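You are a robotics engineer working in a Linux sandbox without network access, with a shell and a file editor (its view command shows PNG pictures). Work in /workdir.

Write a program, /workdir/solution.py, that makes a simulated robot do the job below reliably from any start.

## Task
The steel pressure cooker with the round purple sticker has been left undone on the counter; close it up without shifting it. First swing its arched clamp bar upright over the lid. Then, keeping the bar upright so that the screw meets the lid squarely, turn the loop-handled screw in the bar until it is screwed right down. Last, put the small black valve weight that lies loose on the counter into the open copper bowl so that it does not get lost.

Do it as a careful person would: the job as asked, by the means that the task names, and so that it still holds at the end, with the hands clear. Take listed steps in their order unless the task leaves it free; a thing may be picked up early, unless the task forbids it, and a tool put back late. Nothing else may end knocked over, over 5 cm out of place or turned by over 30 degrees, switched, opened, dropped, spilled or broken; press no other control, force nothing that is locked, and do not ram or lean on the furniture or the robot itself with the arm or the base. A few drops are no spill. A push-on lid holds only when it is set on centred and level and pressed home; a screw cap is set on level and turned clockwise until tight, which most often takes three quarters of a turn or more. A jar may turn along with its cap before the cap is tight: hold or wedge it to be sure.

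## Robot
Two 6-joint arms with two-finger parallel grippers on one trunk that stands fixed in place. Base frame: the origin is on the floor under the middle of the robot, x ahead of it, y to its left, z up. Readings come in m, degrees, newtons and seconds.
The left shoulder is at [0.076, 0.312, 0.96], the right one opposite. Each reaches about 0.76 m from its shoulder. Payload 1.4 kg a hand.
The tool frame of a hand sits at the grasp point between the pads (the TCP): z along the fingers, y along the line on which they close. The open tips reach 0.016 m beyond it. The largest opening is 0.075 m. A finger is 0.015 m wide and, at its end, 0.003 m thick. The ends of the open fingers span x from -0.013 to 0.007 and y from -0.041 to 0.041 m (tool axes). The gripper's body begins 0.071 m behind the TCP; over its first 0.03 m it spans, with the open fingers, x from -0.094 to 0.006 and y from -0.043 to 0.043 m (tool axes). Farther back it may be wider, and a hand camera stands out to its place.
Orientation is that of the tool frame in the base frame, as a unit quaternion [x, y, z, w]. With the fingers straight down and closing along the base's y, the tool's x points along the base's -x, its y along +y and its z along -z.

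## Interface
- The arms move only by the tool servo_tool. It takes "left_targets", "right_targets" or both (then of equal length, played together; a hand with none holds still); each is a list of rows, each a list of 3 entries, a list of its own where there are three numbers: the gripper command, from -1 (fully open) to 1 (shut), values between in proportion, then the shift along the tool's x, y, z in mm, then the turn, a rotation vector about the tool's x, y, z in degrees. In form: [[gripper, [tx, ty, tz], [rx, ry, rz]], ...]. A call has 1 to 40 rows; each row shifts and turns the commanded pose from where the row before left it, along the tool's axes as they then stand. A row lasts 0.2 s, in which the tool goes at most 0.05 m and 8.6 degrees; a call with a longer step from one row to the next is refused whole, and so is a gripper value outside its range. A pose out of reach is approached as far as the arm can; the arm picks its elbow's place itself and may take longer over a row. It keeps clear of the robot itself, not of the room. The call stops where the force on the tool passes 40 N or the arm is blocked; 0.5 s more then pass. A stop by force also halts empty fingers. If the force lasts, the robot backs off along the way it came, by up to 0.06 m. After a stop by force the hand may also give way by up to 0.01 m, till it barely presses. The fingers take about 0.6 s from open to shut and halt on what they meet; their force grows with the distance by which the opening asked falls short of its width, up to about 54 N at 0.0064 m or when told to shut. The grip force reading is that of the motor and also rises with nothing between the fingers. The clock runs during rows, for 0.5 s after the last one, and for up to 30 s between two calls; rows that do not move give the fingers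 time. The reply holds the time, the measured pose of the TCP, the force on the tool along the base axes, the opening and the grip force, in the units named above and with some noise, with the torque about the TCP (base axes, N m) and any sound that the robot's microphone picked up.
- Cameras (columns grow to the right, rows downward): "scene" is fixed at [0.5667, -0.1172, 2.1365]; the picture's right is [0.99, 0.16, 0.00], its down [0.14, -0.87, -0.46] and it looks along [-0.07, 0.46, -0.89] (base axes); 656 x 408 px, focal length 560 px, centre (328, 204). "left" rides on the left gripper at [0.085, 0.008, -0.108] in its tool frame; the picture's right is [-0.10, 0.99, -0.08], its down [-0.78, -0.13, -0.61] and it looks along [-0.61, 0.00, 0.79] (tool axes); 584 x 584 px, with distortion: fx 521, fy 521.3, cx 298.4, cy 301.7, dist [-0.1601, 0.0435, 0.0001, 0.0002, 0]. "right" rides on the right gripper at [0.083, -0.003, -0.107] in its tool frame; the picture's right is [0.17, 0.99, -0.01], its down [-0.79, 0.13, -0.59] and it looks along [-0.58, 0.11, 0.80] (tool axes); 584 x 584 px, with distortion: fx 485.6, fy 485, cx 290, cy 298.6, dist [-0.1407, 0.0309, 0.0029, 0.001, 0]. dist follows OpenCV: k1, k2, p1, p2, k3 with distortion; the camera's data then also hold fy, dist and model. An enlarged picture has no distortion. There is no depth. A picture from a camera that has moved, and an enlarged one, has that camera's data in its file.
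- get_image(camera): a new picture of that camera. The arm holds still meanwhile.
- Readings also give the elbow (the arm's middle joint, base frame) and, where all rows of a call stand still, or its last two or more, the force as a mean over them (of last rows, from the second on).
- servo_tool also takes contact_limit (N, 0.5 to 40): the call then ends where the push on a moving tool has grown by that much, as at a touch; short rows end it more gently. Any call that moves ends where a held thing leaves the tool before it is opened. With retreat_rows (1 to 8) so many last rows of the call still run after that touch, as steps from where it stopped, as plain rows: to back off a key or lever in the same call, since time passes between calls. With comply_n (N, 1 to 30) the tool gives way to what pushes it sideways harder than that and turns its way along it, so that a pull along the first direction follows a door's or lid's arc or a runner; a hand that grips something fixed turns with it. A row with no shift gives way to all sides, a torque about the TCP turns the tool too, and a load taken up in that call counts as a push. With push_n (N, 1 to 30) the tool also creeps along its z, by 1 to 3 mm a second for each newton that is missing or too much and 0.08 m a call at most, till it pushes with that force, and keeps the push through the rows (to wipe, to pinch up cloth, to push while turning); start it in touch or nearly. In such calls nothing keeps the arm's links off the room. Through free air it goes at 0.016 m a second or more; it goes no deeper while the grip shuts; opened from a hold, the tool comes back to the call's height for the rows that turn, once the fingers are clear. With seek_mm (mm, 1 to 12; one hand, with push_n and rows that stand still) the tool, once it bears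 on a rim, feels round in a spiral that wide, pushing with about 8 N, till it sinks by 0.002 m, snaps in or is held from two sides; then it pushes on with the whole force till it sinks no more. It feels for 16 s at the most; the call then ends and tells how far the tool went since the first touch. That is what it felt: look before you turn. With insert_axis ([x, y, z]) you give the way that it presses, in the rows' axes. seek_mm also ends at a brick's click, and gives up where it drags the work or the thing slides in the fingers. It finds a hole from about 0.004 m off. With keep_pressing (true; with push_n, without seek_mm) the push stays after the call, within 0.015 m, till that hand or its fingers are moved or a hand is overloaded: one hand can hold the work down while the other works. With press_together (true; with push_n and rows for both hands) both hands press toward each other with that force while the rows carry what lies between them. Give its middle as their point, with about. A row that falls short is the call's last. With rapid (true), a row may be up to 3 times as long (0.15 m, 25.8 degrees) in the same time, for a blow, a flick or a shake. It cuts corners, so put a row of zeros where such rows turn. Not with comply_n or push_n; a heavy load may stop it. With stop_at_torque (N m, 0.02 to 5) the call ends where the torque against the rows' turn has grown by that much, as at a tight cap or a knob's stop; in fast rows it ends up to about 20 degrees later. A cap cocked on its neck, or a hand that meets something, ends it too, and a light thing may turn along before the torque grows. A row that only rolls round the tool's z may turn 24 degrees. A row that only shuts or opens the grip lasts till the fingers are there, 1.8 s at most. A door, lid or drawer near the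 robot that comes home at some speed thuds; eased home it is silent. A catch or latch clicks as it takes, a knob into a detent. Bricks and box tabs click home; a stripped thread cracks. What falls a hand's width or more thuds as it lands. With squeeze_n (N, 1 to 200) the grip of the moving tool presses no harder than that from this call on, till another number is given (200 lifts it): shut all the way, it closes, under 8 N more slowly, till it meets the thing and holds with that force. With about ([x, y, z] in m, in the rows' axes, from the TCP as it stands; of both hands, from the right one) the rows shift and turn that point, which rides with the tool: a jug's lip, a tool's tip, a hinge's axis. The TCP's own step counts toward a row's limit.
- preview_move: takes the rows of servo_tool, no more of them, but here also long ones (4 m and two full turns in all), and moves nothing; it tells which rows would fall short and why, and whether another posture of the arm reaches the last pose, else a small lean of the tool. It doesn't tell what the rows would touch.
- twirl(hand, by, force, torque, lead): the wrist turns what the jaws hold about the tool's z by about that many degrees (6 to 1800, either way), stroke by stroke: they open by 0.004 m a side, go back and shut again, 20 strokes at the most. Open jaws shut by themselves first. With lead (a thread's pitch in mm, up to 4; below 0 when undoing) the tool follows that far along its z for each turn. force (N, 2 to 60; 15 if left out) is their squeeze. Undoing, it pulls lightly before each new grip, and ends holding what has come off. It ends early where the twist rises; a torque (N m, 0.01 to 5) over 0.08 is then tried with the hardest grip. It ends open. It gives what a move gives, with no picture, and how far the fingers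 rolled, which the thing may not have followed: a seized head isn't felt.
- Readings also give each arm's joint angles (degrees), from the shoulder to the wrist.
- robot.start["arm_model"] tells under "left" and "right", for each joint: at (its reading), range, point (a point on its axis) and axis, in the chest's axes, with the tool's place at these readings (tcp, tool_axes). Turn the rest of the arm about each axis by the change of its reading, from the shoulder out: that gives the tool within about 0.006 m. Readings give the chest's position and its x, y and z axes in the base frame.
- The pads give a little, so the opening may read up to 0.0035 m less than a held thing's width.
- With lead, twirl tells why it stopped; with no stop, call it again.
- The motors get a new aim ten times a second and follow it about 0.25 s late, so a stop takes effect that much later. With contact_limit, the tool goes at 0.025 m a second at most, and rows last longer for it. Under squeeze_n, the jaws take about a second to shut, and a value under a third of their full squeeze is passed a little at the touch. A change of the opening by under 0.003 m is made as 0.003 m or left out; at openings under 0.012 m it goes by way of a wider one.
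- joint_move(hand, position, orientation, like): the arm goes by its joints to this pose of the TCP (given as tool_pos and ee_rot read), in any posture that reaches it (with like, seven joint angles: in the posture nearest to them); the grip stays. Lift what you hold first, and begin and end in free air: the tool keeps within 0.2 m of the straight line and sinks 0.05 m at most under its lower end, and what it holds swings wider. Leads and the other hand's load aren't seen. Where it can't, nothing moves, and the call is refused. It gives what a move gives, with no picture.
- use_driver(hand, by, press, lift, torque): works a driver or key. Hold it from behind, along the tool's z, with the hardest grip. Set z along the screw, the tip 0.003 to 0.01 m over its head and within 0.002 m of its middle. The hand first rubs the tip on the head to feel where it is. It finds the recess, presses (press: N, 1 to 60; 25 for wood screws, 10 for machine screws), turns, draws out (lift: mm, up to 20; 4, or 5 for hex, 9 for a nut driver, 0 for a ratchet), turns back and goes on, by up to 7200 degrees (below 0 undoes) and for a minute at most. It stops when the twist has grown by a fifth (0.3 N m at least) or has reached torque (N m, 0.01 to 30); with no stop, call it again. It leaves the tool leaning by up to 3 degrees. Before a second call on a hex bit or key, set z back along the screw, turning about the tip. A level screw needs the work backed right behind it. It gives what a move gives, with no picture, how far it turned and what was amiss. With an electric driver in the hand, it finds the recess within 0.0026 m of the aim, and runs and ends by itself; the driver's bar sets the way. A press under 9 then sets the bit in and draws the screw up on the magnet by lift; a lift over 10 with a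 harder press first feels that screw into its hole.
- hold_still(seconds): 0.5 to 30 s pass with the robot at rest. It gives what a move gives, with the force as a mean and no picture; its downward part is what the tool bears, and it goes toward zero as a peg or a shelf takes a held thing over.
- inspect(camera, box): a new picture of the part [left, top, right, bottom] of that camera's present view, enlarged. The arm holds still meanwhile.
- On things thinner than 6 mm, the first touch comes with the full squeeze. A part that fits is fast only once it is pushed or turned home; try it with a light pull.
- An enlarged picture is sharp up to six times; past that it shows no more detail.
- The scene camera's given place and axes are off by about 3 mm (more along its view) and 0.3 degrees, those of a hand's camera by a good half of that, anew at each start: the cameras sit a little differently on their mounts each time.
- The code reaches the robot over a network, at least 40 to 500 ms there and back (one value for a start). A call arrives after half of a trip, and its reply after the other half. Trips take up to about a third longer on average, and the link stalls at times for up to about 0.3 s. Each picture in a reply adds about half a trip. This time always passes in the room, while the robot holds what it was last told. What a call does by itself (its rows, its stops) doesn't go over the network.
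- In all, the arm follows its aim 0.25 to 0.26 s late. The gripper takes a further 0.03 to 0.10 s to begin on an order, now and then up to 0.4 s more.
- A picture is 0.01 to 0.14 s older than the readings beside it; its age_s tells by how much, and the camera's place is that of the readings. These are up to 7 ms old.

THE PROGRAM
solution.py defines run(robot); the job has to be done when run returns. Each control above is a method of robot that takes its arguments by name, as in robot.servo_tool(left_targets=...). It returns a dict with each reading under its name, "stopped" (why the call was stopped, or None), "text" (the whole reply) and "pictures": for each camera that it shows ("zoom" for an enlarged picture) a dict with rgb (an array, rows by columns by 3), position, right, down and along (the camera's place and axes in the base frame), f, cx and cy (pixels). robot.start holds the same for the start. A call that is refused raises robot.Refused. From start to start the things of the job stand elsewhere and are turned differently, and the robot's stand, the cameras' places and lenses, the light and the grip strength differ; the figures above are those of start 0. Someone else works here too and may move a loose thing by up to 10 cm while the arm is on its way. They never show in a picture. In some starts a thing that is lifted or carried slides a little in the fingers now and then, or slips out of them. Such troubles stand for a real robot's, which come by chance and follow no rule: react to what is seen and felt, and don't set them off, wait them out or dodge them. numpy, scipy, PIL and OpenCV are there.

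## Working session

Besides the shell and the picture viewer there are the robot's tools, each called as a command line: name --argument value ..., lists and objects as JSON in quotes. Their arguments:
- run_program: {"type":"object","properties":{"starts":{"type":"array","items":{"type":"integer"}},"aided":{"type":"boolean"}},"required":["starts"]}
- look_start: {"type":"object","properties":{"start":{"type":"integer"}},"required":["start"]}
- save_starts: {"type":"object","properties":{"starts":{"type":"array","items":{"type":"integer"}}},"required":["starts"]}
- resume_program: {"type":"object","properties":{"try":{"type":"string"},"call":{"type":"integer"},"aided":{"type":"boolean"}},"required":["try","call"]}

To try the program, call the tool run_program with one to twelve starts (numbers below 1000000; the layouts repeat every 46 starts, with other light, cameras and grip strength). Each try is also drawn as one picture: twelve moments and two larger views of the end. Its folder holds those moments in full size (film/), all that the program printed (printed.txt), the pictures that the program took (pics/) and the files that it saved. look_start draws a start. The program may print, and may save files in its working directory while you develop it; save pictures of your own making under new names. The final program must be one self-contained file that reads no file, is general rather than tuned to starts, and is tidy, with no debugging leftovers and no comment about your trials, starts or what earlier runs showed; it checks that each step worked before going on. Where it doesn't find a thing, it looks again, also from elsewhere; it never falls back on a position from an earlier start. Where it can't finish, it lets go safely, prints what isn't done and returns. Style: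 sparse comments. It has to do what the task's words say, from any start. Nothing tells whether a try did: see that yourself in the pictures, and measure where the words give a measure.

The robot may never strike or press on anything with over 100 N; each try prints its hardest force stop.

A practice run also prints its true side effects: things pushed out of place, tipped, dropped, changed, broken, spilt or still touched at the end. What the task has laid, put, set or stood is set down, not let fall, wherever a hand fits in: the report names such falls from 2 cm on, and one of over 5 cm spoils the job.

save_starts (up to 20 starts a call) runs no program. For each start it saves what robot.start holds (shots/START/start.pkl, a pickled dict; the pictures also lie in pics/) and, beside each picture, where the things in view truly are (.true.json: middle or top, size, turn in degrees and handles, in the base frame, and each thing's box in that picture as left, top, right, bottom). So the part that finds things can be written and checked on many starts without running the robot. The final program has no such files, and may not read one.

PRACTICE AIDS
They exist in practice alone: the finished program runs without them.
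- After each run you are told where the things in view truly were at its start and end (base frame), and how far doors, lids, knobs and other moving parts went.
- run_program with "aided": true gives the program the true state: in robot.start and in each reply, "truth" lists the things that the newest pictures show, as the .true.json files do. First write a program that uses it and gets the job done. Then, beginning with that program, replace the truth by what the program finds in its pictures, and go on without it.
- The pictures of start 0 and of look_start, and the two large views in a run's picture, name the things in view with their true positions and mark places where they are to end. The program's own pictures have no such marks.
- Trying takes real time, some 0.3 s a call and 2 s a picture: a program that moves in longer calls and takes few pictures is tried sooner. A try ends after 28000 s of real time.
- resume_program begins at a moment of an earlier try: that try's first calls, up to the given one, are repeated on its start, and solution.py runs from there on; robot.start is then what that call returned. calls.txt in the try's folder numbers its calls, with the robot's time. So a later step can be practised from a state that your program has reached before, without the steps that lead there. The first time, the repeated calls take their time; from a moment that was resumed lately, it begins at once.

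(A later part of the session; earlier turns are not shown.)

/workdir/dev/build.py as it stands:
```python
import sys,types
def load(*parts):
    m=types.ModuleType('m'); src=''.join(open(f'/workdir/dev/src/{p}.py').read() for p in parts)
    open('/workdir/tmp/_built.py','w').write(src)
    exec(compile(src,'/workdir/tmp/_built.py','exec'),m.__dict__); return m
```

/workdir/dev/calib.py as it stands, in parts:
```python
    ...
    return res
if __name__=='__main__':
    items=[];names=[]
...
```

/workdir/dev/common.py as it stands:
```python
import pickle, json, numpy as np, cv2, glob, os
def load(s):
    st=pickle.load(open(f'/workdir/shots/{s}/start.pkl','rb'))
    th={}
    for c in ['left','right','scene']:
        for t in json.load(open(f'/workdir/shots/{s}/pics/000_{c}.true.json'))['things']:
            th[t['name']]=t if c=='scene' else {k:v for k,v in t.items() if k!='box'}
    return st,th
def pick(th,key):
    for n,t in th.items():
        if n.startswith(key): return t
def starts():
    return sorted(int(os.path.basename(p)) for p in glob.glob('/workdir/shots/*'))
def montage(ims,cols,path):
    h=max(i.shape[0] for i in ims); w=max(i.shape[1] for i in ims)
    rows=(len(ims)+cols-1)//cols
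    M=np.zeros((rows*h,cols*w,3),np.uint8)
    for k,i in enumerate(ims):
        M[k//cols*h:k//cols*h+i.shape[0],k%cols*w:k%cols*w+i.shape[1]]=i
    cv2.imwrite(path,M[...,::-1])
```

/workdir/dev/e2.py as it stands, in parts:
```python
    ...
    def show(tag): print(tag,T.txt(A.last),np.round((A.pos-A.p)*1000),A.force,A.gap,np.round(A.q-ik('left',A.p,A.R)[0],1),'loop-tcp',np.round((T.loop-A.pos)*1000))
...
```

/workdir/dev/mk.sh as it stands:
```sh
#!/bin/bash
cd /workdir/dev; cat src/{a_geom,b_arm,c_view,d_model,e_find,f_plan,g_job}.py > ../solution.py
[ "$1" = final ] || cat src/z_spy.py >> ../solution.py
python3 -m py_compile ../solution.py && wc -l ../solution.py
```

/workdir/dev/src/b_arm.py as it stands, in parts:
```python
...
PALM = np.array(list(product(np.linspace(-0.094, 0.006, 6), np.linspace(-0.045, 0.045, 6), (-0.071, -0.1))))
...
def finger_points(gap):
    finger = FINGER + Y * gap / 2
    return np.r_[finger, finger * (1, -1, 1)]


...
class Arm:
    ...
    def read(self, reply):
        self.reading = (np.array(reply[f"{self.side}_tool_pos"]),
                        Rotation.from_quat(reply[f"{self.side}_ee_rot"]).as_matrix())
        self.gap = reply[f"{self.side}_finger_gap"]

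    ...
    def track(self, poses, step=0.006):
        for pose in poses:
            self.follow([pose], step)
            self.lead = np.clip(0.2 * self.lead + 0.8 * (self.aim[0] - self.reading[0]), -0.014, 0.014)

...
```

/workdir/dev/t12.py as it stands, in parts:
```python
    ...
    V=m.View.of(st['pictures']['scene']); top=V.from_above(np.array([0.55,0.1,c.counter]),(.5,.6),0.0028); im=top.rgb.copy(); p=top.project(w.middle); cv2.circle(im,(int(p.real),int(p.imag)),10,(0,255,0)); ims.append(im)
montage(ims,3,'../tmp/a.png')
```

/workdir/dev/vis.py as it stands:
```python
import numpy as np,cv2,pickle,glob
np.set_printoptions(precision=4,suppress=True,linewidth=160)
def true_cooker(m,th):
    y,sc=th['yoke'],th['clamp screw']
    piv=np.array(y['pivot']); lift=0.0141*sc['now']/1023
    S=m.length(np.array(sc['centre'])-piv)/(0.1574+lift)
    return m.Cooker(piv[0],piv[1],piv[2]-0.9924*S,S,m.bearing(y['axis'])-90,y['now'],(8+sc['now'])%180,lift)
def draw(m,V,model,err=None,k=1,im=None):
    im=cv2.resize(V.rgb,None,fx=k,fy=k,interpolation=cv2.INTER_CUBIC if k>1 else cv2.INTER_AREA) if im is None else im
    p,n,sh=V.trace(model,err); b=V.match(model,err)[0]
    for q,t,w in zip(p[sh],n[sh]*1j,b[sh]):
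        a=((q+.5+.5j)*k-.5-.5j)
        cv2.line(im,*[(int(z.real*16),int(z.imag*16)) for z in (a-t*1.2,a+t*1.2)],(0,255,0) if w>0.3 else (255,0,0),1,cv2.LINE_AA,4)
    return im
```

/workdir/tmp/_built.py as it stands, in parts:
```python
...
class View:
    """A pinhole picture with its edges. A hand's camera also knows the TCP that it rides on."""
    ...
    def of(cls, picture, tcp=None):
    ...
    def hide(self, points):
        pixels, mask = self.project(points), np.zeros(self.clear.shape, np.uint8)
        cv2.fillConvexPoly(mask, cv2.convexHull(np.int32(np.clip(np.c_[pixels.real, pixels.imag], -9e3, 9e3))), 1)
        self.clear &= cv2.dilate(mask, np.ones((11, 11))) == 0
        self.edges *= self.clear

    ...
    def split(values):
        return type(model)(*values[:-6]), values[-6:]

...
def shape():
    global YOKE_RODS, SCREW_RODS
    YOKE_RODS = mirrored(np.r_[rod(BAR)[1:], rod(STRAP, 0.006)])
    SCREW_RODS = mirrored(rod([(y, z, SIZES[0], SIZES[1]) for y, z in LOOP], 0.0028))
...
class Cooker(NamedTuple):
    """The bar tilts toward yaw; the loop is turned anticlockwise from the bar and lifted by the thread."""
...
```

run_program --starts '[9,14,15]' --aided true

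```text
start 9: the program ran to its end; ended at 297 s after 223 calls; force stops 0; side effects: pressure cooker valve weight was let fall 3 cm into its place; picture: runs/014_start9/film.png
truly, at the start (base frame, m): yoke of the sixth steel pressure cooker from the l middle [0.464, 0.336, 1.052], turned to 70.0 degrees (shut 0.0, open 70.0); clamp screw of the sixth steel pressure cooker fro middle [0.413, 0.276, 1.081], turned to 1023.1 degrees (shut 0.0, open 1080.0); pressure cooker valve weight middle [0.332, 0.531, 0.934], turned 168.0 degrees; copper weighing bowl middle [0.406, 0.758, 0.95], turned -81.0 degrees; clamp spindle of the sixth steel pressure cooker f middle [0.446, 0.315, 1.062], slid to 0.0147 (shut 0.0, open 0.017); steel pressure cooker middle [0.522, 0.403, 0.997], turned -41.0 degrees; pressure cooker lid middle [0.522, 0.403, 1.09], turned -41.0 degrees
truly, at the end (base frame, m): yoke of the sixth steel pressure cooker from the l middle [0.519, 0.393, 1.114], turned to 0.0 degrees (shut 0.0, open 70.0); clamp screw of the sixth steel pressure cooker fro middle [0.519, 0.393, 1.183], turned to 0.0 degrees (shut 0.0, open 1080.0); pressure cooker valve weight middle [0.303, 0.538, 0.934], turned -157.0 degrees; copper weighing bowl middle [0.406, 0.758, 0.95], turned -81.0 degrees; clamp spindle of the sixth steel pressure cooker f middle [0.519, 0.393, 1.129], slid to -0.0 (shut 0.0, open 0.017); pressure cooker lid middle [0.519, 0.393, 1.09], turned -28.0 degrees; steel pressure cooker middle [0.519, 0.393, 0.997], turned -28.0 degrees
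truly, parts that move: yoke of the sixth steel pressure cooker from the l turns from 0 (shut) to 70 (open) degrees: 70 at the start, -0 to 70 on the way, 0 at the end; clamp screw of the sixth steel pressure cooker fro turns from 0 (shut) to 1080 (open) degrees: 1023.1 at the start, -0 to 1023.1 on the way, 0 at the end; clamp spindle of the sixth steel pressure cooker f slides from 0 (shut) to 17 (open) mm: 14.7 at the start, 0 to 14.7 on the way, -0 at the end; shop scale tare button slides from 0 (shut) to 2 (open) mm: -0 at the start, -0 to -0 on the way, -0 at the end; left stock cupboard door turns from 0 (shut) to 108 (open) degrees: 0 at the start, 0 to 0 on the way, 0 at the end
STOP 20 ['close_cooker', 'swing_bar'] stopped in row 2 (left hand): the held thing left the tool; the commanded pose is now the measured one
FAILED the left arm was held up
2/980/11mm/13 2/980/11mm/13 2/980/11mm/13 0/784/11mm/13 0/604/11mm/12 0/422/10mm/12 -0/241/10mm/12 0/64/10mm/12 0/0/10mm/12 STOP 212 ['stow_weight', 'pick'] stopped in row 7 (left hand): the held thing left the tool; the commanded pose is now the measured one
FAILED the left arm was held up
FAILED the weight is not in sight
END 0/0/10mm/12 cpu 64

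start 14: the program ran to its end; ended at 370 s after 236 calls; force stops 0; side effects: none; picture: runs/014_start14/film.png
truly, at the start (base frame, m): yoke of the sixth steel pressure cooker from the l middle [0.613, 0.019, 0.955], turned to 70.0 degrees (shut 0.0, open 70.0); clamp screw of the sixth steel pressure cooker fro middle [0.543, 0.034, 0.981], turned to 1023.1 degrees (shut 0.0, open 1080.0); pressure cooker valve weight middle [0.556, 0.141, 0.848], turned -124.0 degrees; copper weighing bowl middle [0.792, 0.186, 0.862], turned -56.0 degrees; clamp spindle of the sixth steel pressure cooker f middle [0.588, 0.024, 0.964], slid to 0.0133 (shut 0.0, open 0.015); steel pressure cooker middle [0.691, 0.001, 0.905], turned -102.0 degrees; gift card middle [0.608, 0.668, 0.839], turned -11.0 degrees; pressure cooker lid middle [0.691, 0.001, 0.989], turned -102.0 degrees; right stock cupboard door middle [0.543, -0.236, 0.473], turned to 0.0 degrees (shut 0.0, open 108.0)
truly, at the end (base frame, m): yoke of the sixth steel pressure cooker from the l middle [0.69, 0.0, 1.01], turned to 0.0 degrees (shut 0.0, open 70.0); clamp screw of the sixth steel pressure cooker fro middle [0.69, 0.001, 1.073], turned to 0.0 degrees (shut 0.0, open 1080.0); pressure cooker valve weight middle [0.806, 0.166, 0.849], turned 167.0 degrees; copper weighing bowl middle [0.789, 0.189, 0.862], turned -57.0 degrees
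truly, parts that move: yoke of the sixth steel pressure cooker from the l turns from 0 (shut) to 70 (open) degrees: 70 at the start, -0 to 70 on the way, 0 at the end; clamp screw of the sixth steel pressure cooker fro turns from 0 (shut) to 1080 (open) degrees: 1023.1 at the start, -0 to 1023.2 on the way, 0 at the end; clamp spindle of the sixth steel pressure cooker f slides from 0 (shut) to 15 (open) mm: 13.3 at the start, -0 to 13.3 on the way, -0 at the end; right stock cupboard door turns from 0 (shut) to 108 (open) degrees: 0 at the start, 0 to 0 on the way, 0 at the end; shop scale tare button slides from 0 (shut) to 2 (open) mm: -0 at the start, -0 to -0 on the way, -0 at the end; left stock cupboard door turns from 0 (shut) to 108 (open) degrees: 0 at the start, 0 to 0 on the way, 0 at the end; card reader enter key slides from 0 (shut) to 2 (open) mm: -0 at the start, -0 to -0 on the way, -0 at the end; card reader cancel key slides from 0 (shut) to 2 (open) mm: -0 at the start, -0 to -0 on the way, -0 at the end
0/1022/1mm/2 0/1022/1mm/2 0/1022/1mm/2 0/969/1mm/2 0/793/1mm/2 0/612/1mm/2 0/436/1mm/2 0/256/1mm/2 0/78/1mm/2 0/0/1mm/1 FAILED the weight is not between the fingers
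END 0/0/1mm/1 cpu 60

start 15: the program ran to its end; ended at 150 s after 73 calls; force stops 0; side effects: cooker c weight is still touched; picture: runs/014_start15/film.png
truly, at the start (base frame, m): yoke of the sixth steel pressure cooker from the l middle [0.665, 0.251, 1.107], turned to 70.0 degrees (shut 0.0, open 70.0); clamp screw of the sixth steel pressure cooker fro middle [0.62, 0.183, 1.137], turned to 1023.1 degrees (shut 0.0, open 1080.0); pressure cooker valve weight middle [0.506, 0.424, 0.985], turned 149.0 degrees; copper weighing bowl middle [0.643, 0.548, 1.001], turned 156.0 degrees; left stock cupboard door middle [0.439, 0.35, 0.557], turned to 0.0 degrees (shut 0.0, open 108.0); clamp spindle of the sixth steel pressure cooker f middle [0.649, 0.227, 1.117], slid to 0.0152 (shut 0.0, open 0.018)
truly, at the end (base frame, m): yoke of the sixth steel pressure cooker from the l middle [0.713, 0.317, 1.17], turned to 2.6 degrees (shut 0.0, open 70.0); clamp screw of the sixth steel pressure cooker fro middle [0.711, 0.313, 1.257], turned to 1008.2 degrees (shut 0.0, open 1080.0); pressure cooker valve weight middle [0.272, 0.385, 1.166], turned 147.0 degrees; copper weighing bowl middle [0.643, 0.548, 1.001], turned 156.0 degrees; clamp spindle of the sixth steel pressure cooker f middle [0.713, 0.315, 1.201], slid to 0.015 (shut 0.0, open 0.018); coin middle [0.317, 0.786, 0.976], turned -86.0 degrees
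truly, parts that move: yoke of the sixth steel pressure cooker from the l turns from 0 (shut) to 70 (open) degrees: 70 at the start, 1.8 to 70 on the way, 2.6 at the end; clamp screw of the sixth steel pressure cooker fro turns from 0 (shut) to 1080 (open) degrees: 1023.1 at the start, 1008 to 1023.1 on the way, 1008.2 at the end; left stock cupboard door turns from 0 (shut) to 108 (open) degrees: 0 at the start, 0 to 0 on the way, 0 at the end; clamp spindle of the sixth steel pressure cooker f slides from 0 (shut) to 18 (open) mm: 15.2 at the start, 15 to 15.2 on the way, 15 at the end; shop scale tare button slides from 0 (shut) to 2 (open) mm: -0 at the start, -0 to -0 on the way, -0 at the end
STOP 36 ['close_cooker', 'swing_bar'] out of reach, approached as far as the arm can: row 1 (row 1: the arm is stretched; short by 0.0 m and 3.0 degrees)
right_tool_pos
FAILED the left arm was held up
FAILED the cooker is not in sight
STOP 65 ['stow_weight', 'place', 'travel'] out of reach, approached as far as the arm can: row 19 (row 19: the arm is stretched; short by 0.007 m and 0.0 degrees)
right_tool
FAILED the left arm was held up
FAILED the weight is not in sight
END 3/1008/7mm/8 cpu 45
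```

```bash
cd /workdir/runs; (head -16 014_start9/log.txt; echo ...; tail -32 014_start9/log.txt; echo; echo 15; cat 014_start15/log.txt) | cut -c1-150
```

```text
raise_arms 2  
 find_cooker 4 seen 71.3/843(lift+74) S1.035 true 70/1023/0mm/0 sup 0.69 
 find_bowl 6  sup 0.69 
  travel 8  left [-38, -40, 163, -37, 22, -67] gap 28.4 
   align 10  err [4, 4, -4] [8, -3, -5] gap 28.4 sup 0.60 Cooker 
  watch 10 seen 71.1/1023(lift-54) S1.035 true 70/1023/0mm/0 err [4, 4, -4] [9, -3, -6] gap 28.4 sup 0.43 
  align 14  err [4, 4, -5] [11, -2, -8] gap 28.4 sup 0.57 Cooker 
  align 16  err [3, 5, -5] [13, -2, -10] gap 28.4 sup 0.47 Cooker 
STOP stopped in row 2 (left hand): the held thing left the tool; the commanded pose is now the measured one
 swing_bar 25  FAILED the left arm was held up
close_cooker 25  FAILED the left arm was held up
 travel 26  left [-37, -45, 109, 51, 90, 0] gap 28.2 
fold 26  
 find_cooker 28 seen 71.9/990(lift-77) S1.034 true 70/990/2mm/2 sup 0.71 
 find_bowl 30  sup 0.69 
  travel 32  left [-33, -45, 150, -1, 28, -84] gap 28.2 
...
  watch 138 seen -0.1/249(lift+70) S1.034 true 0/422/10mm/12 err [0, 0, -10] [18, 32, -11] gap 6.6 sup 0.60 
  stroke 154  skew 39 
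   align 158  err [0, -1, -10] [18, 33, -9] gap 6.6 sup 0.64 Cooker 
  watch 158 seen 0.8/422(lift-35) S1.034 true -0/241/10mm/12 err [1, -1, -10] [18, 34, -9] gap 6.6 sup 0.65 
  stroke 174  skew 44 
   align 178  err [0, -1, -10] [15, 33, -5] gap 6.6 sup 0.71 Cooker 
  watch 178 seen 0.6/64(lift-49) S1.034 true 0/64/10mm/12 err [0, -1, -9] [13, 33, -4] gap 6.6 sup 0.68 
    align 187  err [1, -3, -10] [16, 34, -6] gap 6.6 sup 0.68 Cooker 
   watch 187 seen 0.5/2(lift-12) S1.034 true -0/3/10mm/12 err [1, -3, -10] [17, 33, -5] gap 6.6 sup 0.53 
    align 190  err [1, -3, -11] [19, 33, -6] gap 6.6 sup 0.69 Cooker 
   watch 190 seen 0.5/-0(lift-23) S1.034 true -0/0/10mm/12 err [1, -3, -11] [19, 33, -6] gap 6.6 sup 0.52 
  stroke 192  skew 45 
   align 196  err [2, -2, -10] [21, 34, -7] gap 6.6 sup 0.72 Cooker 
  watch 196 seen 0.5/-0(lift-1) S1.034 true 0/0/10mm/12 err [2, -2, -10] [21, 33, -7] gap 6.6 sup 0.54 
 turn_screw 196  
close_cooker 196  
  travel 197  left [-6, -44, 110, 49, 90, 0] gap 6.6 
 fold 197  
 find_bowl 199  sup 0.69 
 find_weight 201  sup 0.78 [330, 538, 943] true [0.332, 0.531, 0.934] 
  travel 203  left [-44, -13, 108, 48, 86, 1] gap 44.4 
  align 204  err [3, -7, -4] [6, 29, -9] gap 44.4 sup 0.75 Weight 
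  align 207  err [1, -6, -2] [5, 29, -9] gap 44.4 sup 0.75 Weight 
  align 209  err [0, -5, -2] [2, 28, -9] gap 44.4 sup 0.77 Weight 
STOP stopped in row 7 (left hand): the held thing left the tool; the commanded pose is now the measured one
 pick 212  left [-43, -11, 113, 38, 88, 1] gap 6.4 FAILED the left arm was held up
stow_weight 212  FAILED the left arm was held up
 travel 213  left [-43, -45, 110, 50, 89, 0] gap 0.0 
fold 213  
 find_bowl 215  sup 0.70 
 find_weight 223  sup 0.21 FAILED the weight is not in sight
stow_weight 223  FAILED the weight is not in sight

15
raise_arms 2  
 find_cooker 4 seen 71.6/842(lift+36) S1.075 true 70/1023/0mm/0 sup 0.67 
 find_bowl 6  sup 0.62 
  travel 8  left [2, 15, 132, -74, 64, -63] gap 28.2 
   align 10  err [-16, -5, -3] [-4, -7, -23] gap 28.2 sup 0.53 Cooker 
  watch 10 seen 71.8/843(lift-28) S1.075 true 70/1023/0mm/0 err [-18, -3, -5] [-1, -7, -27] gap 28.2 sup 0.34 
  align 14  err [-16, 1, -4] [5, -10, -23] gap 28.2 sup 0.54 Cooker 
  align 16  err [-15, 4, -6] [8, -12, -28] gap 28.2 sup 0.54 Cooker 
  watch 33 seen 3.6/839(lift-20) S1.075 true 6/1008/7mm/8 sup 0.36 
  watch 35 seen 1.1/837(lift-16) S1.075 true 2/1008/7mm/8 sup 0.36 
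STOP out of reach, approached as far as the arm can: row 1 (row 1: the arm is stretched; short by 0.0 m and 3.0 degrees)
right_tool_pos: [0.288, -0.2985, 1.1631]
right_ee_rot: [-0.003, 0.846, 0.001, 0.534]
 swing_bar 36  FAILED the left arm was held up
close_cooker 36  FAILED the left arm was held up
 travel 37  left [0, -43, 105, 53, 93, 2] gap 27.5 
fold 37  
 find_cooker 41 seen 1.1/837(lift-16) S1.075 true 3/1008/7mm/8 sup 0.32 FAILED the cooker is not in sight
close_cooker 41  FAILED the cooker is not in sight
 find_bowl 43  sup 0.64 
 find_weight 45  sup 0.79 [508, 422, 981] true [0.506, 0.424, 0.985] 
  travel 47  left [-12, 2, 92, 38, 94, 4] gap 44.5 
  align 48  err [-4, -8, 4] [-4, -29, -36] gap 44.5 sup 0.55 Weight 
  align 53  err [-2, -3, 6] [-4, -29, -35] gap 44.5 sup 0.68 Weight 
  align 58  err [-3, 0, 5] [-6, -29, -35] gap 44.5 sup 0.61 Weight 
 pick 64  left [-14, 3, 93, 37, 94, 2] gap 21.1 
STOP out of reach, approached as far as the arm can: row 19 (row 19: the arm is stretched; short by 0.007 m and 0.0 degrees)
right_tool_pos: [0.288, -0.2985, 1.1631]
right_ee_rot: [-0.003, 0.846, 0.001, 0.
  travel 65  left [-21, 51, 22, 53, 90, -3] gap 21.1 FAILED the left arm was held up
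 place 65  left [-21, 51, 22, 53, 90, -3] gap 21.1 FAILED the left arm was held up
stow_weight 65  FAILED the left arm was held up
 travel 66  left [-23, -45, 111, 49, 88, -1] gap 21.1 
fold 66  
 find_bowl 68  sup 0.63 
 find_weight 73  sup 0.21 FAILED the weight is not in sight
stow_weight 73  FAILED the weight is not in sight
```

```bash
cd /workdir/dev; cat > show.py <<'E'
# show.py run:call[:x] ... draws the saved pictures with the model held at that time
import build,sys
from vis import *
from common import montage
m=build.load('a_geom','b_arm','c_view','d_model','e_find','f_plan','g_job')
def view(d):
    hand=d['name'] in m.SIDES
    V=m.View.of(d['cam'],np.array(d['reading'][d['name']+'_tool_pos']) if hand else None)
    if hand:
        R=m.Rotation.from_quat(d['reading'][d['name']+'_ee_rot']).as_matrix()
        for part in np.split(m.finger_points(d['reading'][d['name']+'_finger_gap']),2)+[m.PALM[::2]]: V.hide(V.tcp+part@R.T)
    return V
_C={}
def data(run):
    if run not in _C: _C.clear(); _C[run]=pickle.load(open(f'../runs/{run.replace("_","_start") if "start" not in run else run}/data.pkl','rb'))
    return _C[run]
if __name__=='__main__':
    ims=[]
    for a in sys.argv[1:]:
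        run,ns=a.split(':'); D=data(run)
        for n in map(int,ns.split(',')):
            i=[k for k,d in enumerate(D) if d['n']<=n][-1]; d=D[i]; V=view(d); k=400/V.rgb.shape[0]
            if 'model' in d: im=draw(m,V,getattr(m,d['model'][0])(*d['model'][1]),d['result'],k)
            elif d['name']=='zoom' and ('watch' in d['tag'] or 'find_cooker' in d['tag']) and D[min(i+1,len(D)-1)]['cooker']: im=draw(m,V,m.Cooker(*D[min(i+1,len(D)-1)]['cooker']),None,k)
            else: im=cv2.resize(V.rgb,None,fx=k,fy=k)
            if d['name']=='zoom': im=im[:,im.shape[1]//2-200:im.shape[1]//2+200].copy()
            if d['name']=='scene': im=cv2.resize(im,(400,250),interpolation=cv2.INTER_AREA)
            cv2.putText(im,'%s:%d'%(run,d['n']),(2,14),0,.5,(255,255,0)); ims.append(im)
    montage(ims,min(4,len(ims)),'../tmp/a.png')
E
python3 show.py 014_9:9,16,28,214 014_15:16,33,39,53
python3 - <<'E'
import pickle,numpy as np
for s in (9,15):
    T=[t for t in pickle.load(open(f'/workdir/runs/014_start{s}/track.pkl','rb')) if 'swing_bar' in t[1] and (s==15 or t[0]>30)]
    print(s,' '.join('%d:%s%s'%(t[0],str(np.round((t[3][0]-t[2][0])*1000).astype(int).tolist()).replace(' ',''),str(np.round(t[4]*1000).astype(int).tolist()).replace(' ','')) for t in T if t[5]<0.02))
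E
sed -n 17,24p ../runs/014_start9/log.txt
```

```text
9 45:[0,-1,-9][2,-3,14] 46:[0,0,-6][2,-2,14] 47:[1,1,-1][1,-3,14] 48:[1,1,-2][1,-4,14] 49:[1,0,-2][0,-4,14] 50:[1,1,-2][-1,-4,14] 51:[0,2,-3][-1,-6,14] 52:[-1,1,-4][0,-7,14] 53:[0,1,-3][0,-7,14] 54:[-1,1,-4][1,-8,14] 55:[-1,0,-4][1,-7,14] 57:[0,1,0][1,-8,14] 59:[1,-3,1][0,-6,13]
15 22:[2,-4,-13][-1,-6,8] 23:[2,-4,-13][-3,-3,14] 24:[2,-3,-11][-4,0,14] 25:[1,-1,-10][-5,0,14] 26:[0,-2,-12][-5,2,14] 27:[-2,0,-10][-3,2,14] 28:[-2,1,-9][-2,1,14] 29:[-2,2,-8][-1,0,14] 30:[-1,2,-7][0,-2,14] 31:[0,1,-8][0,-3,14] 32:[-1,0,-9][1,-3,14] 34:[2,4,0][-1,-6,14]
   align 34  err [3, 5, -6] [13, -5, -14] gap 28.2 sup 0.59 Cooker 
  watch 34 seen 71.8/990(lift-85) S1.034 true 70/990/2mm/2 err [3, 5, -6] [14, -6, -14] gap 28.2 sup 0.46 
  align 37  err [2, 6, -8] [17, -6, -16] gap 28.2 sup 0.62 Cooker 
  align 40  err [2, 6, -8] [19, -3, -19] gap 28.2 sup 0.54 Cooker 
  watch 56 seen 6.0/986(lift-82) S1.034 true 7/976/6mm/8 sup 0.39 
  watch 58 seen 2.0/977(lift-80) S1.034 true 2/976/8mm/9 sup 0.50 
  watch 60 seen -0.1/979(lift-89) S1.034 true -0/978/9mm/11 sup 0.48 
 swing_bar 65  
```

View /workdir/tmp/a.png

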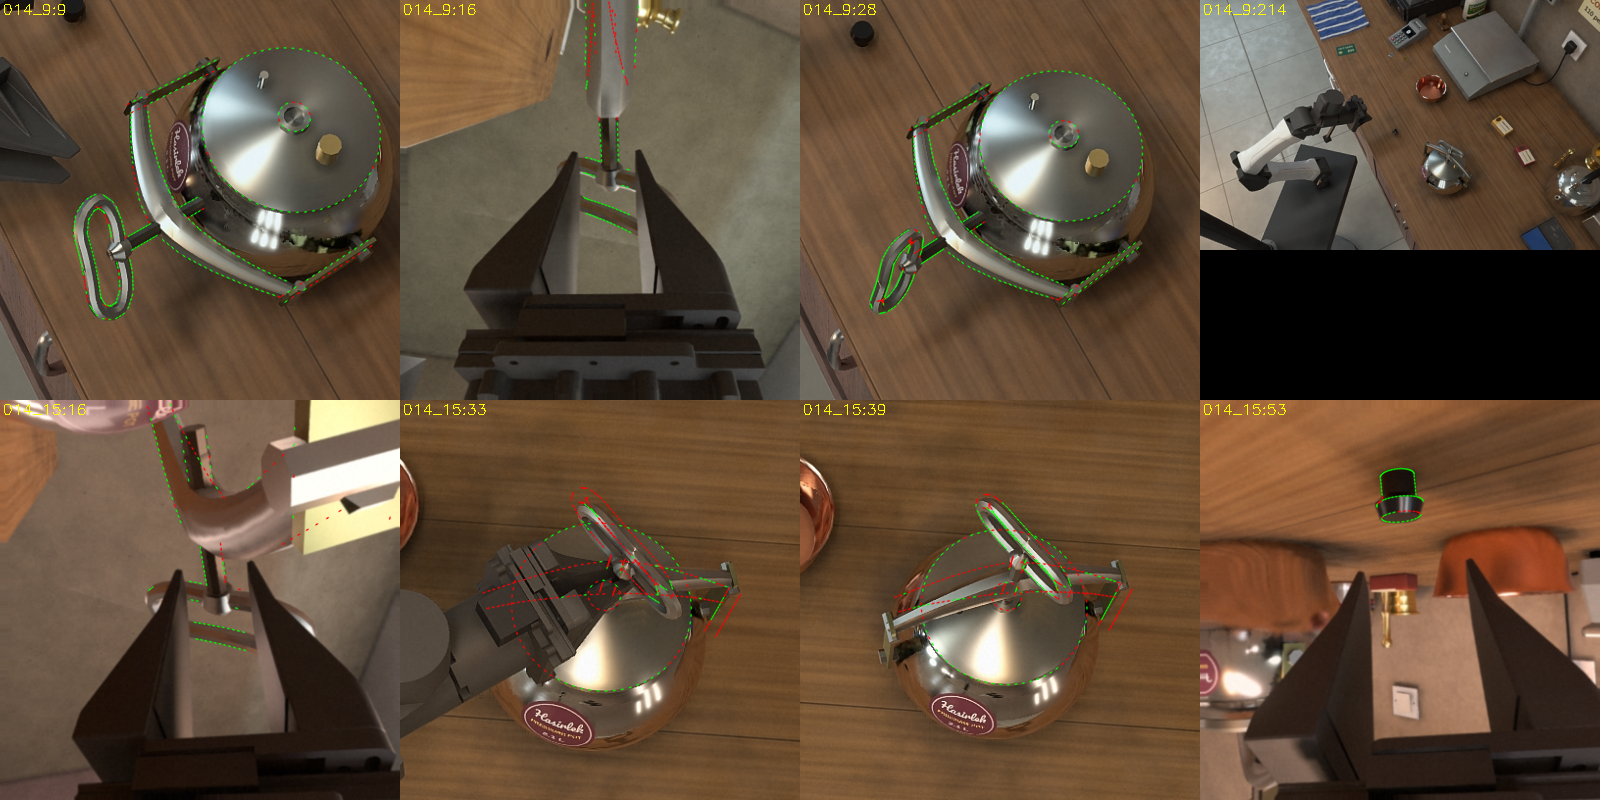

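```bash
cd /workdir/dev; cat mk.sh; wc -l src/*; cat src/a_geom.py src/b_arm.py
```

```text
#!/bin/bash
cd /workdir/dev; cat src/{a_geom,b_arm,c_view,d_model,e_find,f_plan,g_job}.py > ../solution.py
[ "$1" = final ] || cat src/z_spy.py >> ../solution.py
python3 -m py_compile ../solution.py && wc -l ../solution.py
   87 src/a_geom.py
  160 src/b_arm.py
  212 src/c_view.py
  140 src/d_model.py
   73 src/e_find.py
  147 src/f_plan.py
  270 src/g_job.py
   63 src/z_spy.py
 1152 total
"""Close the pressure cooker and put its valve weight into the copper bowl."""
from itertools import product
from typing import NamedTuple

import cv2
import numpy as np
from scipy.optimize import minimize
from scipy.spatial.distance import cdist
from scipy.spatial.transform import Rotation

X, Y, UP = np.eye(3)
SIDES = {"left": 1, "right": -1}


class Failed(Exception):
    pass


# ---------------------------------------------------------------- geometry

def unit(v):
    v = np.asarray(v, float)
    return v / np.maximum(np.linalg.norm(v, axis=-1, keepdims=True), 1e-12)


def length(v):
    return np.linalg.norm(v, axis=-1)


def turn(axis, degrees):
    return cv2.Rodrigues(axis * np.radians(degrees))[0]


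def heading(degrees):
    a = np.radians(degrees)
    return np.stack([np.cos(a), np.sin(a), np.zeros_like(a)], -1)


def bearing(v):
    return np.degrees(np.arctan2(v[1], v[0]))


def wrap(angle, period=360):
    return (angle + period / 2) % period - period / 2


def attitude(yaw, pitch, roll=0):
    """Tool axes for fingers that point along yaw and dip by pitch."""
    return turn(UP, yaw) @ turn(Y, 90 + pitch) @ turn(UP, roll)


def backed_off(pose, distance):
    return pose[0] - distance * pose[1][:, 2], pose[1]


def raised(pose, height):
    return pose[0] + height * UP, pose[1]


def between(start, end, step, angle):
    """Poses on the straight way from start to end."""
    shift, spin = end[0] - start[0], Rotation.from_matrix(start[1].T @ end[1]).as_rotvec(degrees=True)
    count = int(np.ceil(max(length(shift) / step, length(spin) / angle, 1)))
    return [(start[0] + part * shift, start[1] @ turn(spin, part)) for part in np.arange(1, count + 1) / count]


def resample(points, spacing):
    points = np.asarray(points, float)
    run = np.r_[0, np.cumsum(length(np.diff(points[:, :3], axis=0)))]
    at = np.linspace(0, run[-1], max(2, int(run[-1] / spacing) + 1))
    return np.column_stack([np.interp(at, run, column) for column in points.T])


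def shortfall(value, wanted, tolerated):
    return (max(0, wanted - value) / tolerated)**2


def cheapest(cost, *ranges):
    """The lowest cost on a grid, polished by a local search, and where it lies."""
    steps = np.diag([values[1] - values[0] for values in ranges]) / 2
    results = [minimize(lambda x: cost(*x), start, method="Nelder-Mead",
                        options=dict(initial_simplex=np.r_[[start], start + steps], maxfev=200))
               for start in sorted(product(*ranges), key=lambda x: cost(*x))[:3]]
    best = min(results, key=lambda result: result.fun)
    return best.fun, best.x


# ---------------------------------------------------------------- arms

JOINT_LOW = np.array([-148, -88, 2, -88, 2, -118])
JOINT_HIGH = np.array([173, 118, 175, 88, 178, 118])
UPPER_ARM, FOREARM, WRIST_LINK, ELBOW_CRANK = 0.264, 0.2522, 0.074, 13.76
WRIST_TO_TCP = np.array([0.044, 0, 0.1663])
TIP = np.array([0.001, 0, 0.016])
MAX_GAP = 0.075
FOLDED = [-45, 110, 50, 90, 0]
NO_ERROR = np.zeros(6)
ERROR_SPREAD = np.array([0.009, 0.009, 0.009, 2.2, 2.2, 2.2])


def arm_root(side):
    return np.array([0.06, 0.3 * SIDES[side], 0.96])


def solve_arm(side, pos, axes):
    """Joint angles for a tool pose, and the reach that is left over."""
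    sign = SIDES[side]
    wrist = pos - axes @ WRIST_TO_TCP - arm_root(side)
    swing = bearing(wrist)
    ahead, across, fingers = heading(swing), heading(swing + 90), axes[:, 2]
    dip = np.arctan2(fingers @ ahead, fingers[2]) % (2 * np.pi)
    yaw = np.degrees(np.arcsin(np.clip(fingers @ across, -1, 1)))
    unrolled = ahead * np.cos(dip) - UP * np.sin(dip)
    roll = np.degrees(np.arctan2(-unrolled @ axes[:, 1], unrolled @ axes[:, 0]))
    out = wrist @ ahead - 0.02 - WRIST_LINK * np.sin(dip)
    high = wrist[2] - WRIST_LINK * np.cos(dip)
    span = np.hypot(out, high)
    bend = np.arccos(np.clip((span**2 - UPPER_ARM**2 - FOREARM**2) / (2 * UPPER_ARM * FOREARM), -1, 0.99))
    shoulder = np.degrees(np.arctan2(out, high)
                          - np.arctan2(FOREARM * np.sin(bend), UPPER_ARM + FOREARM * np.cos(bend)))
    elbow = np.degrees(bend) + ELBOW_CRANK
    joints = [-sign * swing, shoulder, elbow, np.degrees(dip) - shoulder - elbow, 90 + sign * yaw, -sign * roll]
    return np.array(joints), UPPER_ARM + FOREARM - span


def place_arm(side, joints):
    """The tool pose at these joint angles, and the arm's corners from the shoulder to the wrist."""
    sign = SIDES[side]
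    plane, dip = turn(UP, -sign * joints[0]), sum(joints[1:4])
    links = (UPPER_ARM, joints[1]), (FOREARM, joints[1] + joints[2] - ELBOW_CRANK), (WRIST_LINK, dip)
    corners = arm_root(side) + np.cumsum([0.02 * X] + [size * turn(Y, a)[:, 2] for size, a in links], 0) @ plane.T
    axes = plane @ turn(Y, dip) @ turn(X, sign * (90 - joints[4])) @ turn(UP, -sign * joints[5])
    return (corners[-1] + axes @ WRIST_TO_TCP, axes), corners


def reachable(side, poses, spare=0.004, margin=4):
    for pos, axes in poses:
        joints, left_over = solve_arm(side, pos, axes)
        if left_over < spare or np.any(joints < JOINT_LOW + margin) or np.any(joints > JOINT_HIGH - margin):
            return False
    return True


def nearest_pose(side, pos, axes):
    for _ in range(4):
        (reached, axes), _ = place_arm(side, np.clip(solve_arm(side, pos, axes)[0], JOINT_LOW, JOINT_HIGH))
    return reached, axes


def joint_route(side, postures):
    return [place_arm(side, joints)[0] for start, end in zip(postures, postures[1:])
            for joints in np.linspace(start, end, int(np.abs(end - start).max() / 4) + 2)[1:]]


def arm_points(side, pose):
    return resample(place_arm(side, solve_arm(side, *pose)[0])[1], 0.03)


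FINGER = np.vstack([resample(edge, 0.005) for edge in (
    [(0.006, 0, 0.016), (0.007, 0, -0.07)],
    [(0.006, 0.003, 0.016), (0.007, 0.008, 0), (0.007, 0.017, -0.03), (0.007, 0.036, -0.066)],
    [(-0.004, 0, 0.016), (-0.04, 0, -0.04), (-0.09, 0, -0.064)],
    [(-0.004, 0.003, 0.016), (-0.04, 0.015, -0.04), (-0.09, 0.015, -0.064)])])
PALM = np.array(list(product(np.linspace(-0.094, 0.006, 6), np.linspace(-0.045, 0.045, 6), (-0.071, -0.1))))
BARREL = [(-0.044, 0, z) + 0.032 * heading(a) for a in range(0, 360, 45) for z in (-0.13, -0.165, -0.2)]
CUBE = np.array(list(product((-1, 0, 1), repeat=3)))
CAMERA = np.r_[0.012 * CUBE @ turn(Y, 38) + (0.093, 0, -0.118), resample([(0, 0, -0.12), (0.08, 0, -0.12)], 0.015)]
BODY, BALL = np.vstack([PALM, BARREL, CAMERA]), unit(CUBE)


def finger_points(gap):
    finger = FINGER + Y * gap / 2
    return np.r_[finger, finger * (1, -1, 1)]


def hand_points(gap):
    return np.r_[finger_points(gap), BODY]


class Arm:
    """One arm. Its readings are off by error (a shift and a turn), and its soft joints trail their aim by lead."""

    def __init__(self, robot, side):
        self.robot, self.side = robot, side
        self.read(robot.start)
        self.aim, self.grip = self.reading, -1.0
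        self.error, self.doubt, self.lead = NO_ERROR, 1.0, np.zeros(3)

    def read(self, reply):
        self.reading = (np.array(reply[f"{self.side}_tool_pos"]),
                        Rotation.from_quat(reply[f"{self.side}_ee_rot"]).as_matrix())
        self.gap = reply[f"{self.side}_finger_gap"]

    def truly(self, pose):
        return pose[0] + self.error[:3], turn(self.error[3:], 1) @ pose[1]

    def as_read(self, pose):
        return pose[0] - self.error[:3], turn(self.error[3:], -1) @ pose[1]

    @property
    def pose(self):
        return self.truly(self.reading)

    def reaches(self, poses, spare=0.006, margin=4):
        return reachable(self.side, map(self.as_read, poses), spare, margin)

    def strain(self, pose):
        """A cost that grows as the pose nears the end of the arm's reach or of a joint's range."""
        joints, left_over = solve_arm(self.side, *self.as_read(pose))
        margin = np.minimum(joints - JOINT_LOW, JOINT_HIGH - joints).min()
        return shortfall(left_over, 0.025, 0.012) + shortfall(left_over, 0.005, 0.002) + shortfall(margin, 10, 2)

    def send(self, rows, **options):
        reply = self.robot.servo_tool(**{f"{self.side}_targets": rows}, **options)
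        self.read(reply)
        if reply["stopped"] or "out of reach" in reply["text"]:
            self.aim, self.lead = self.reading, np.zeros(3)
            raise Failed(f"the {self.side} arm was held up")

    def follow(self, poses, step=0.035, **options):
        aims = [self.aim]
        for pos, axes in map(self.as_read, poses):
            for pose in between(aims[-1], (pos + self.lead, axes), step, 7):
                aims += between(aims[-1], nearest_pose(self.side, *pose), 0.045, 8)
        rows = [[self.grip, ((end[0] - start[0]) @ start[1] * 1000).tolist(),
                 Rotation.from_matrix(start[1].T @ end[1]).as_rotvec(degrees=True).tolist()]
                for start, end in zip(aims, aims[1:])]
        self.aim = aims[-1]
        for first in range(0, len(rows), 40):
            self.send(rows[first:first + 40], **options)

    def track(self, poses, step=0.006):
        for pose in poses:
            self.follow([pose], step)
            self.lead = np.clip(0.2 * self.lead + 0.8 * (self.aim[0] - self.reading[0]), -0.014, 0.014)

    def settle(self, pose, step=0.008):
        for _ in range(4):
            self.track([pose], step)
            if length(self.pose[0] - pose[0]) < 0.002:
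                break

    def jaws(self, gap, squeeze=200):
        self.grip = float(1 - 2 * gap / MAX_GAP)
        self.send([[self.grip, [0, 0, 0], [0, 0, 0]]] * 2, squeeze_n=squeeze)
```

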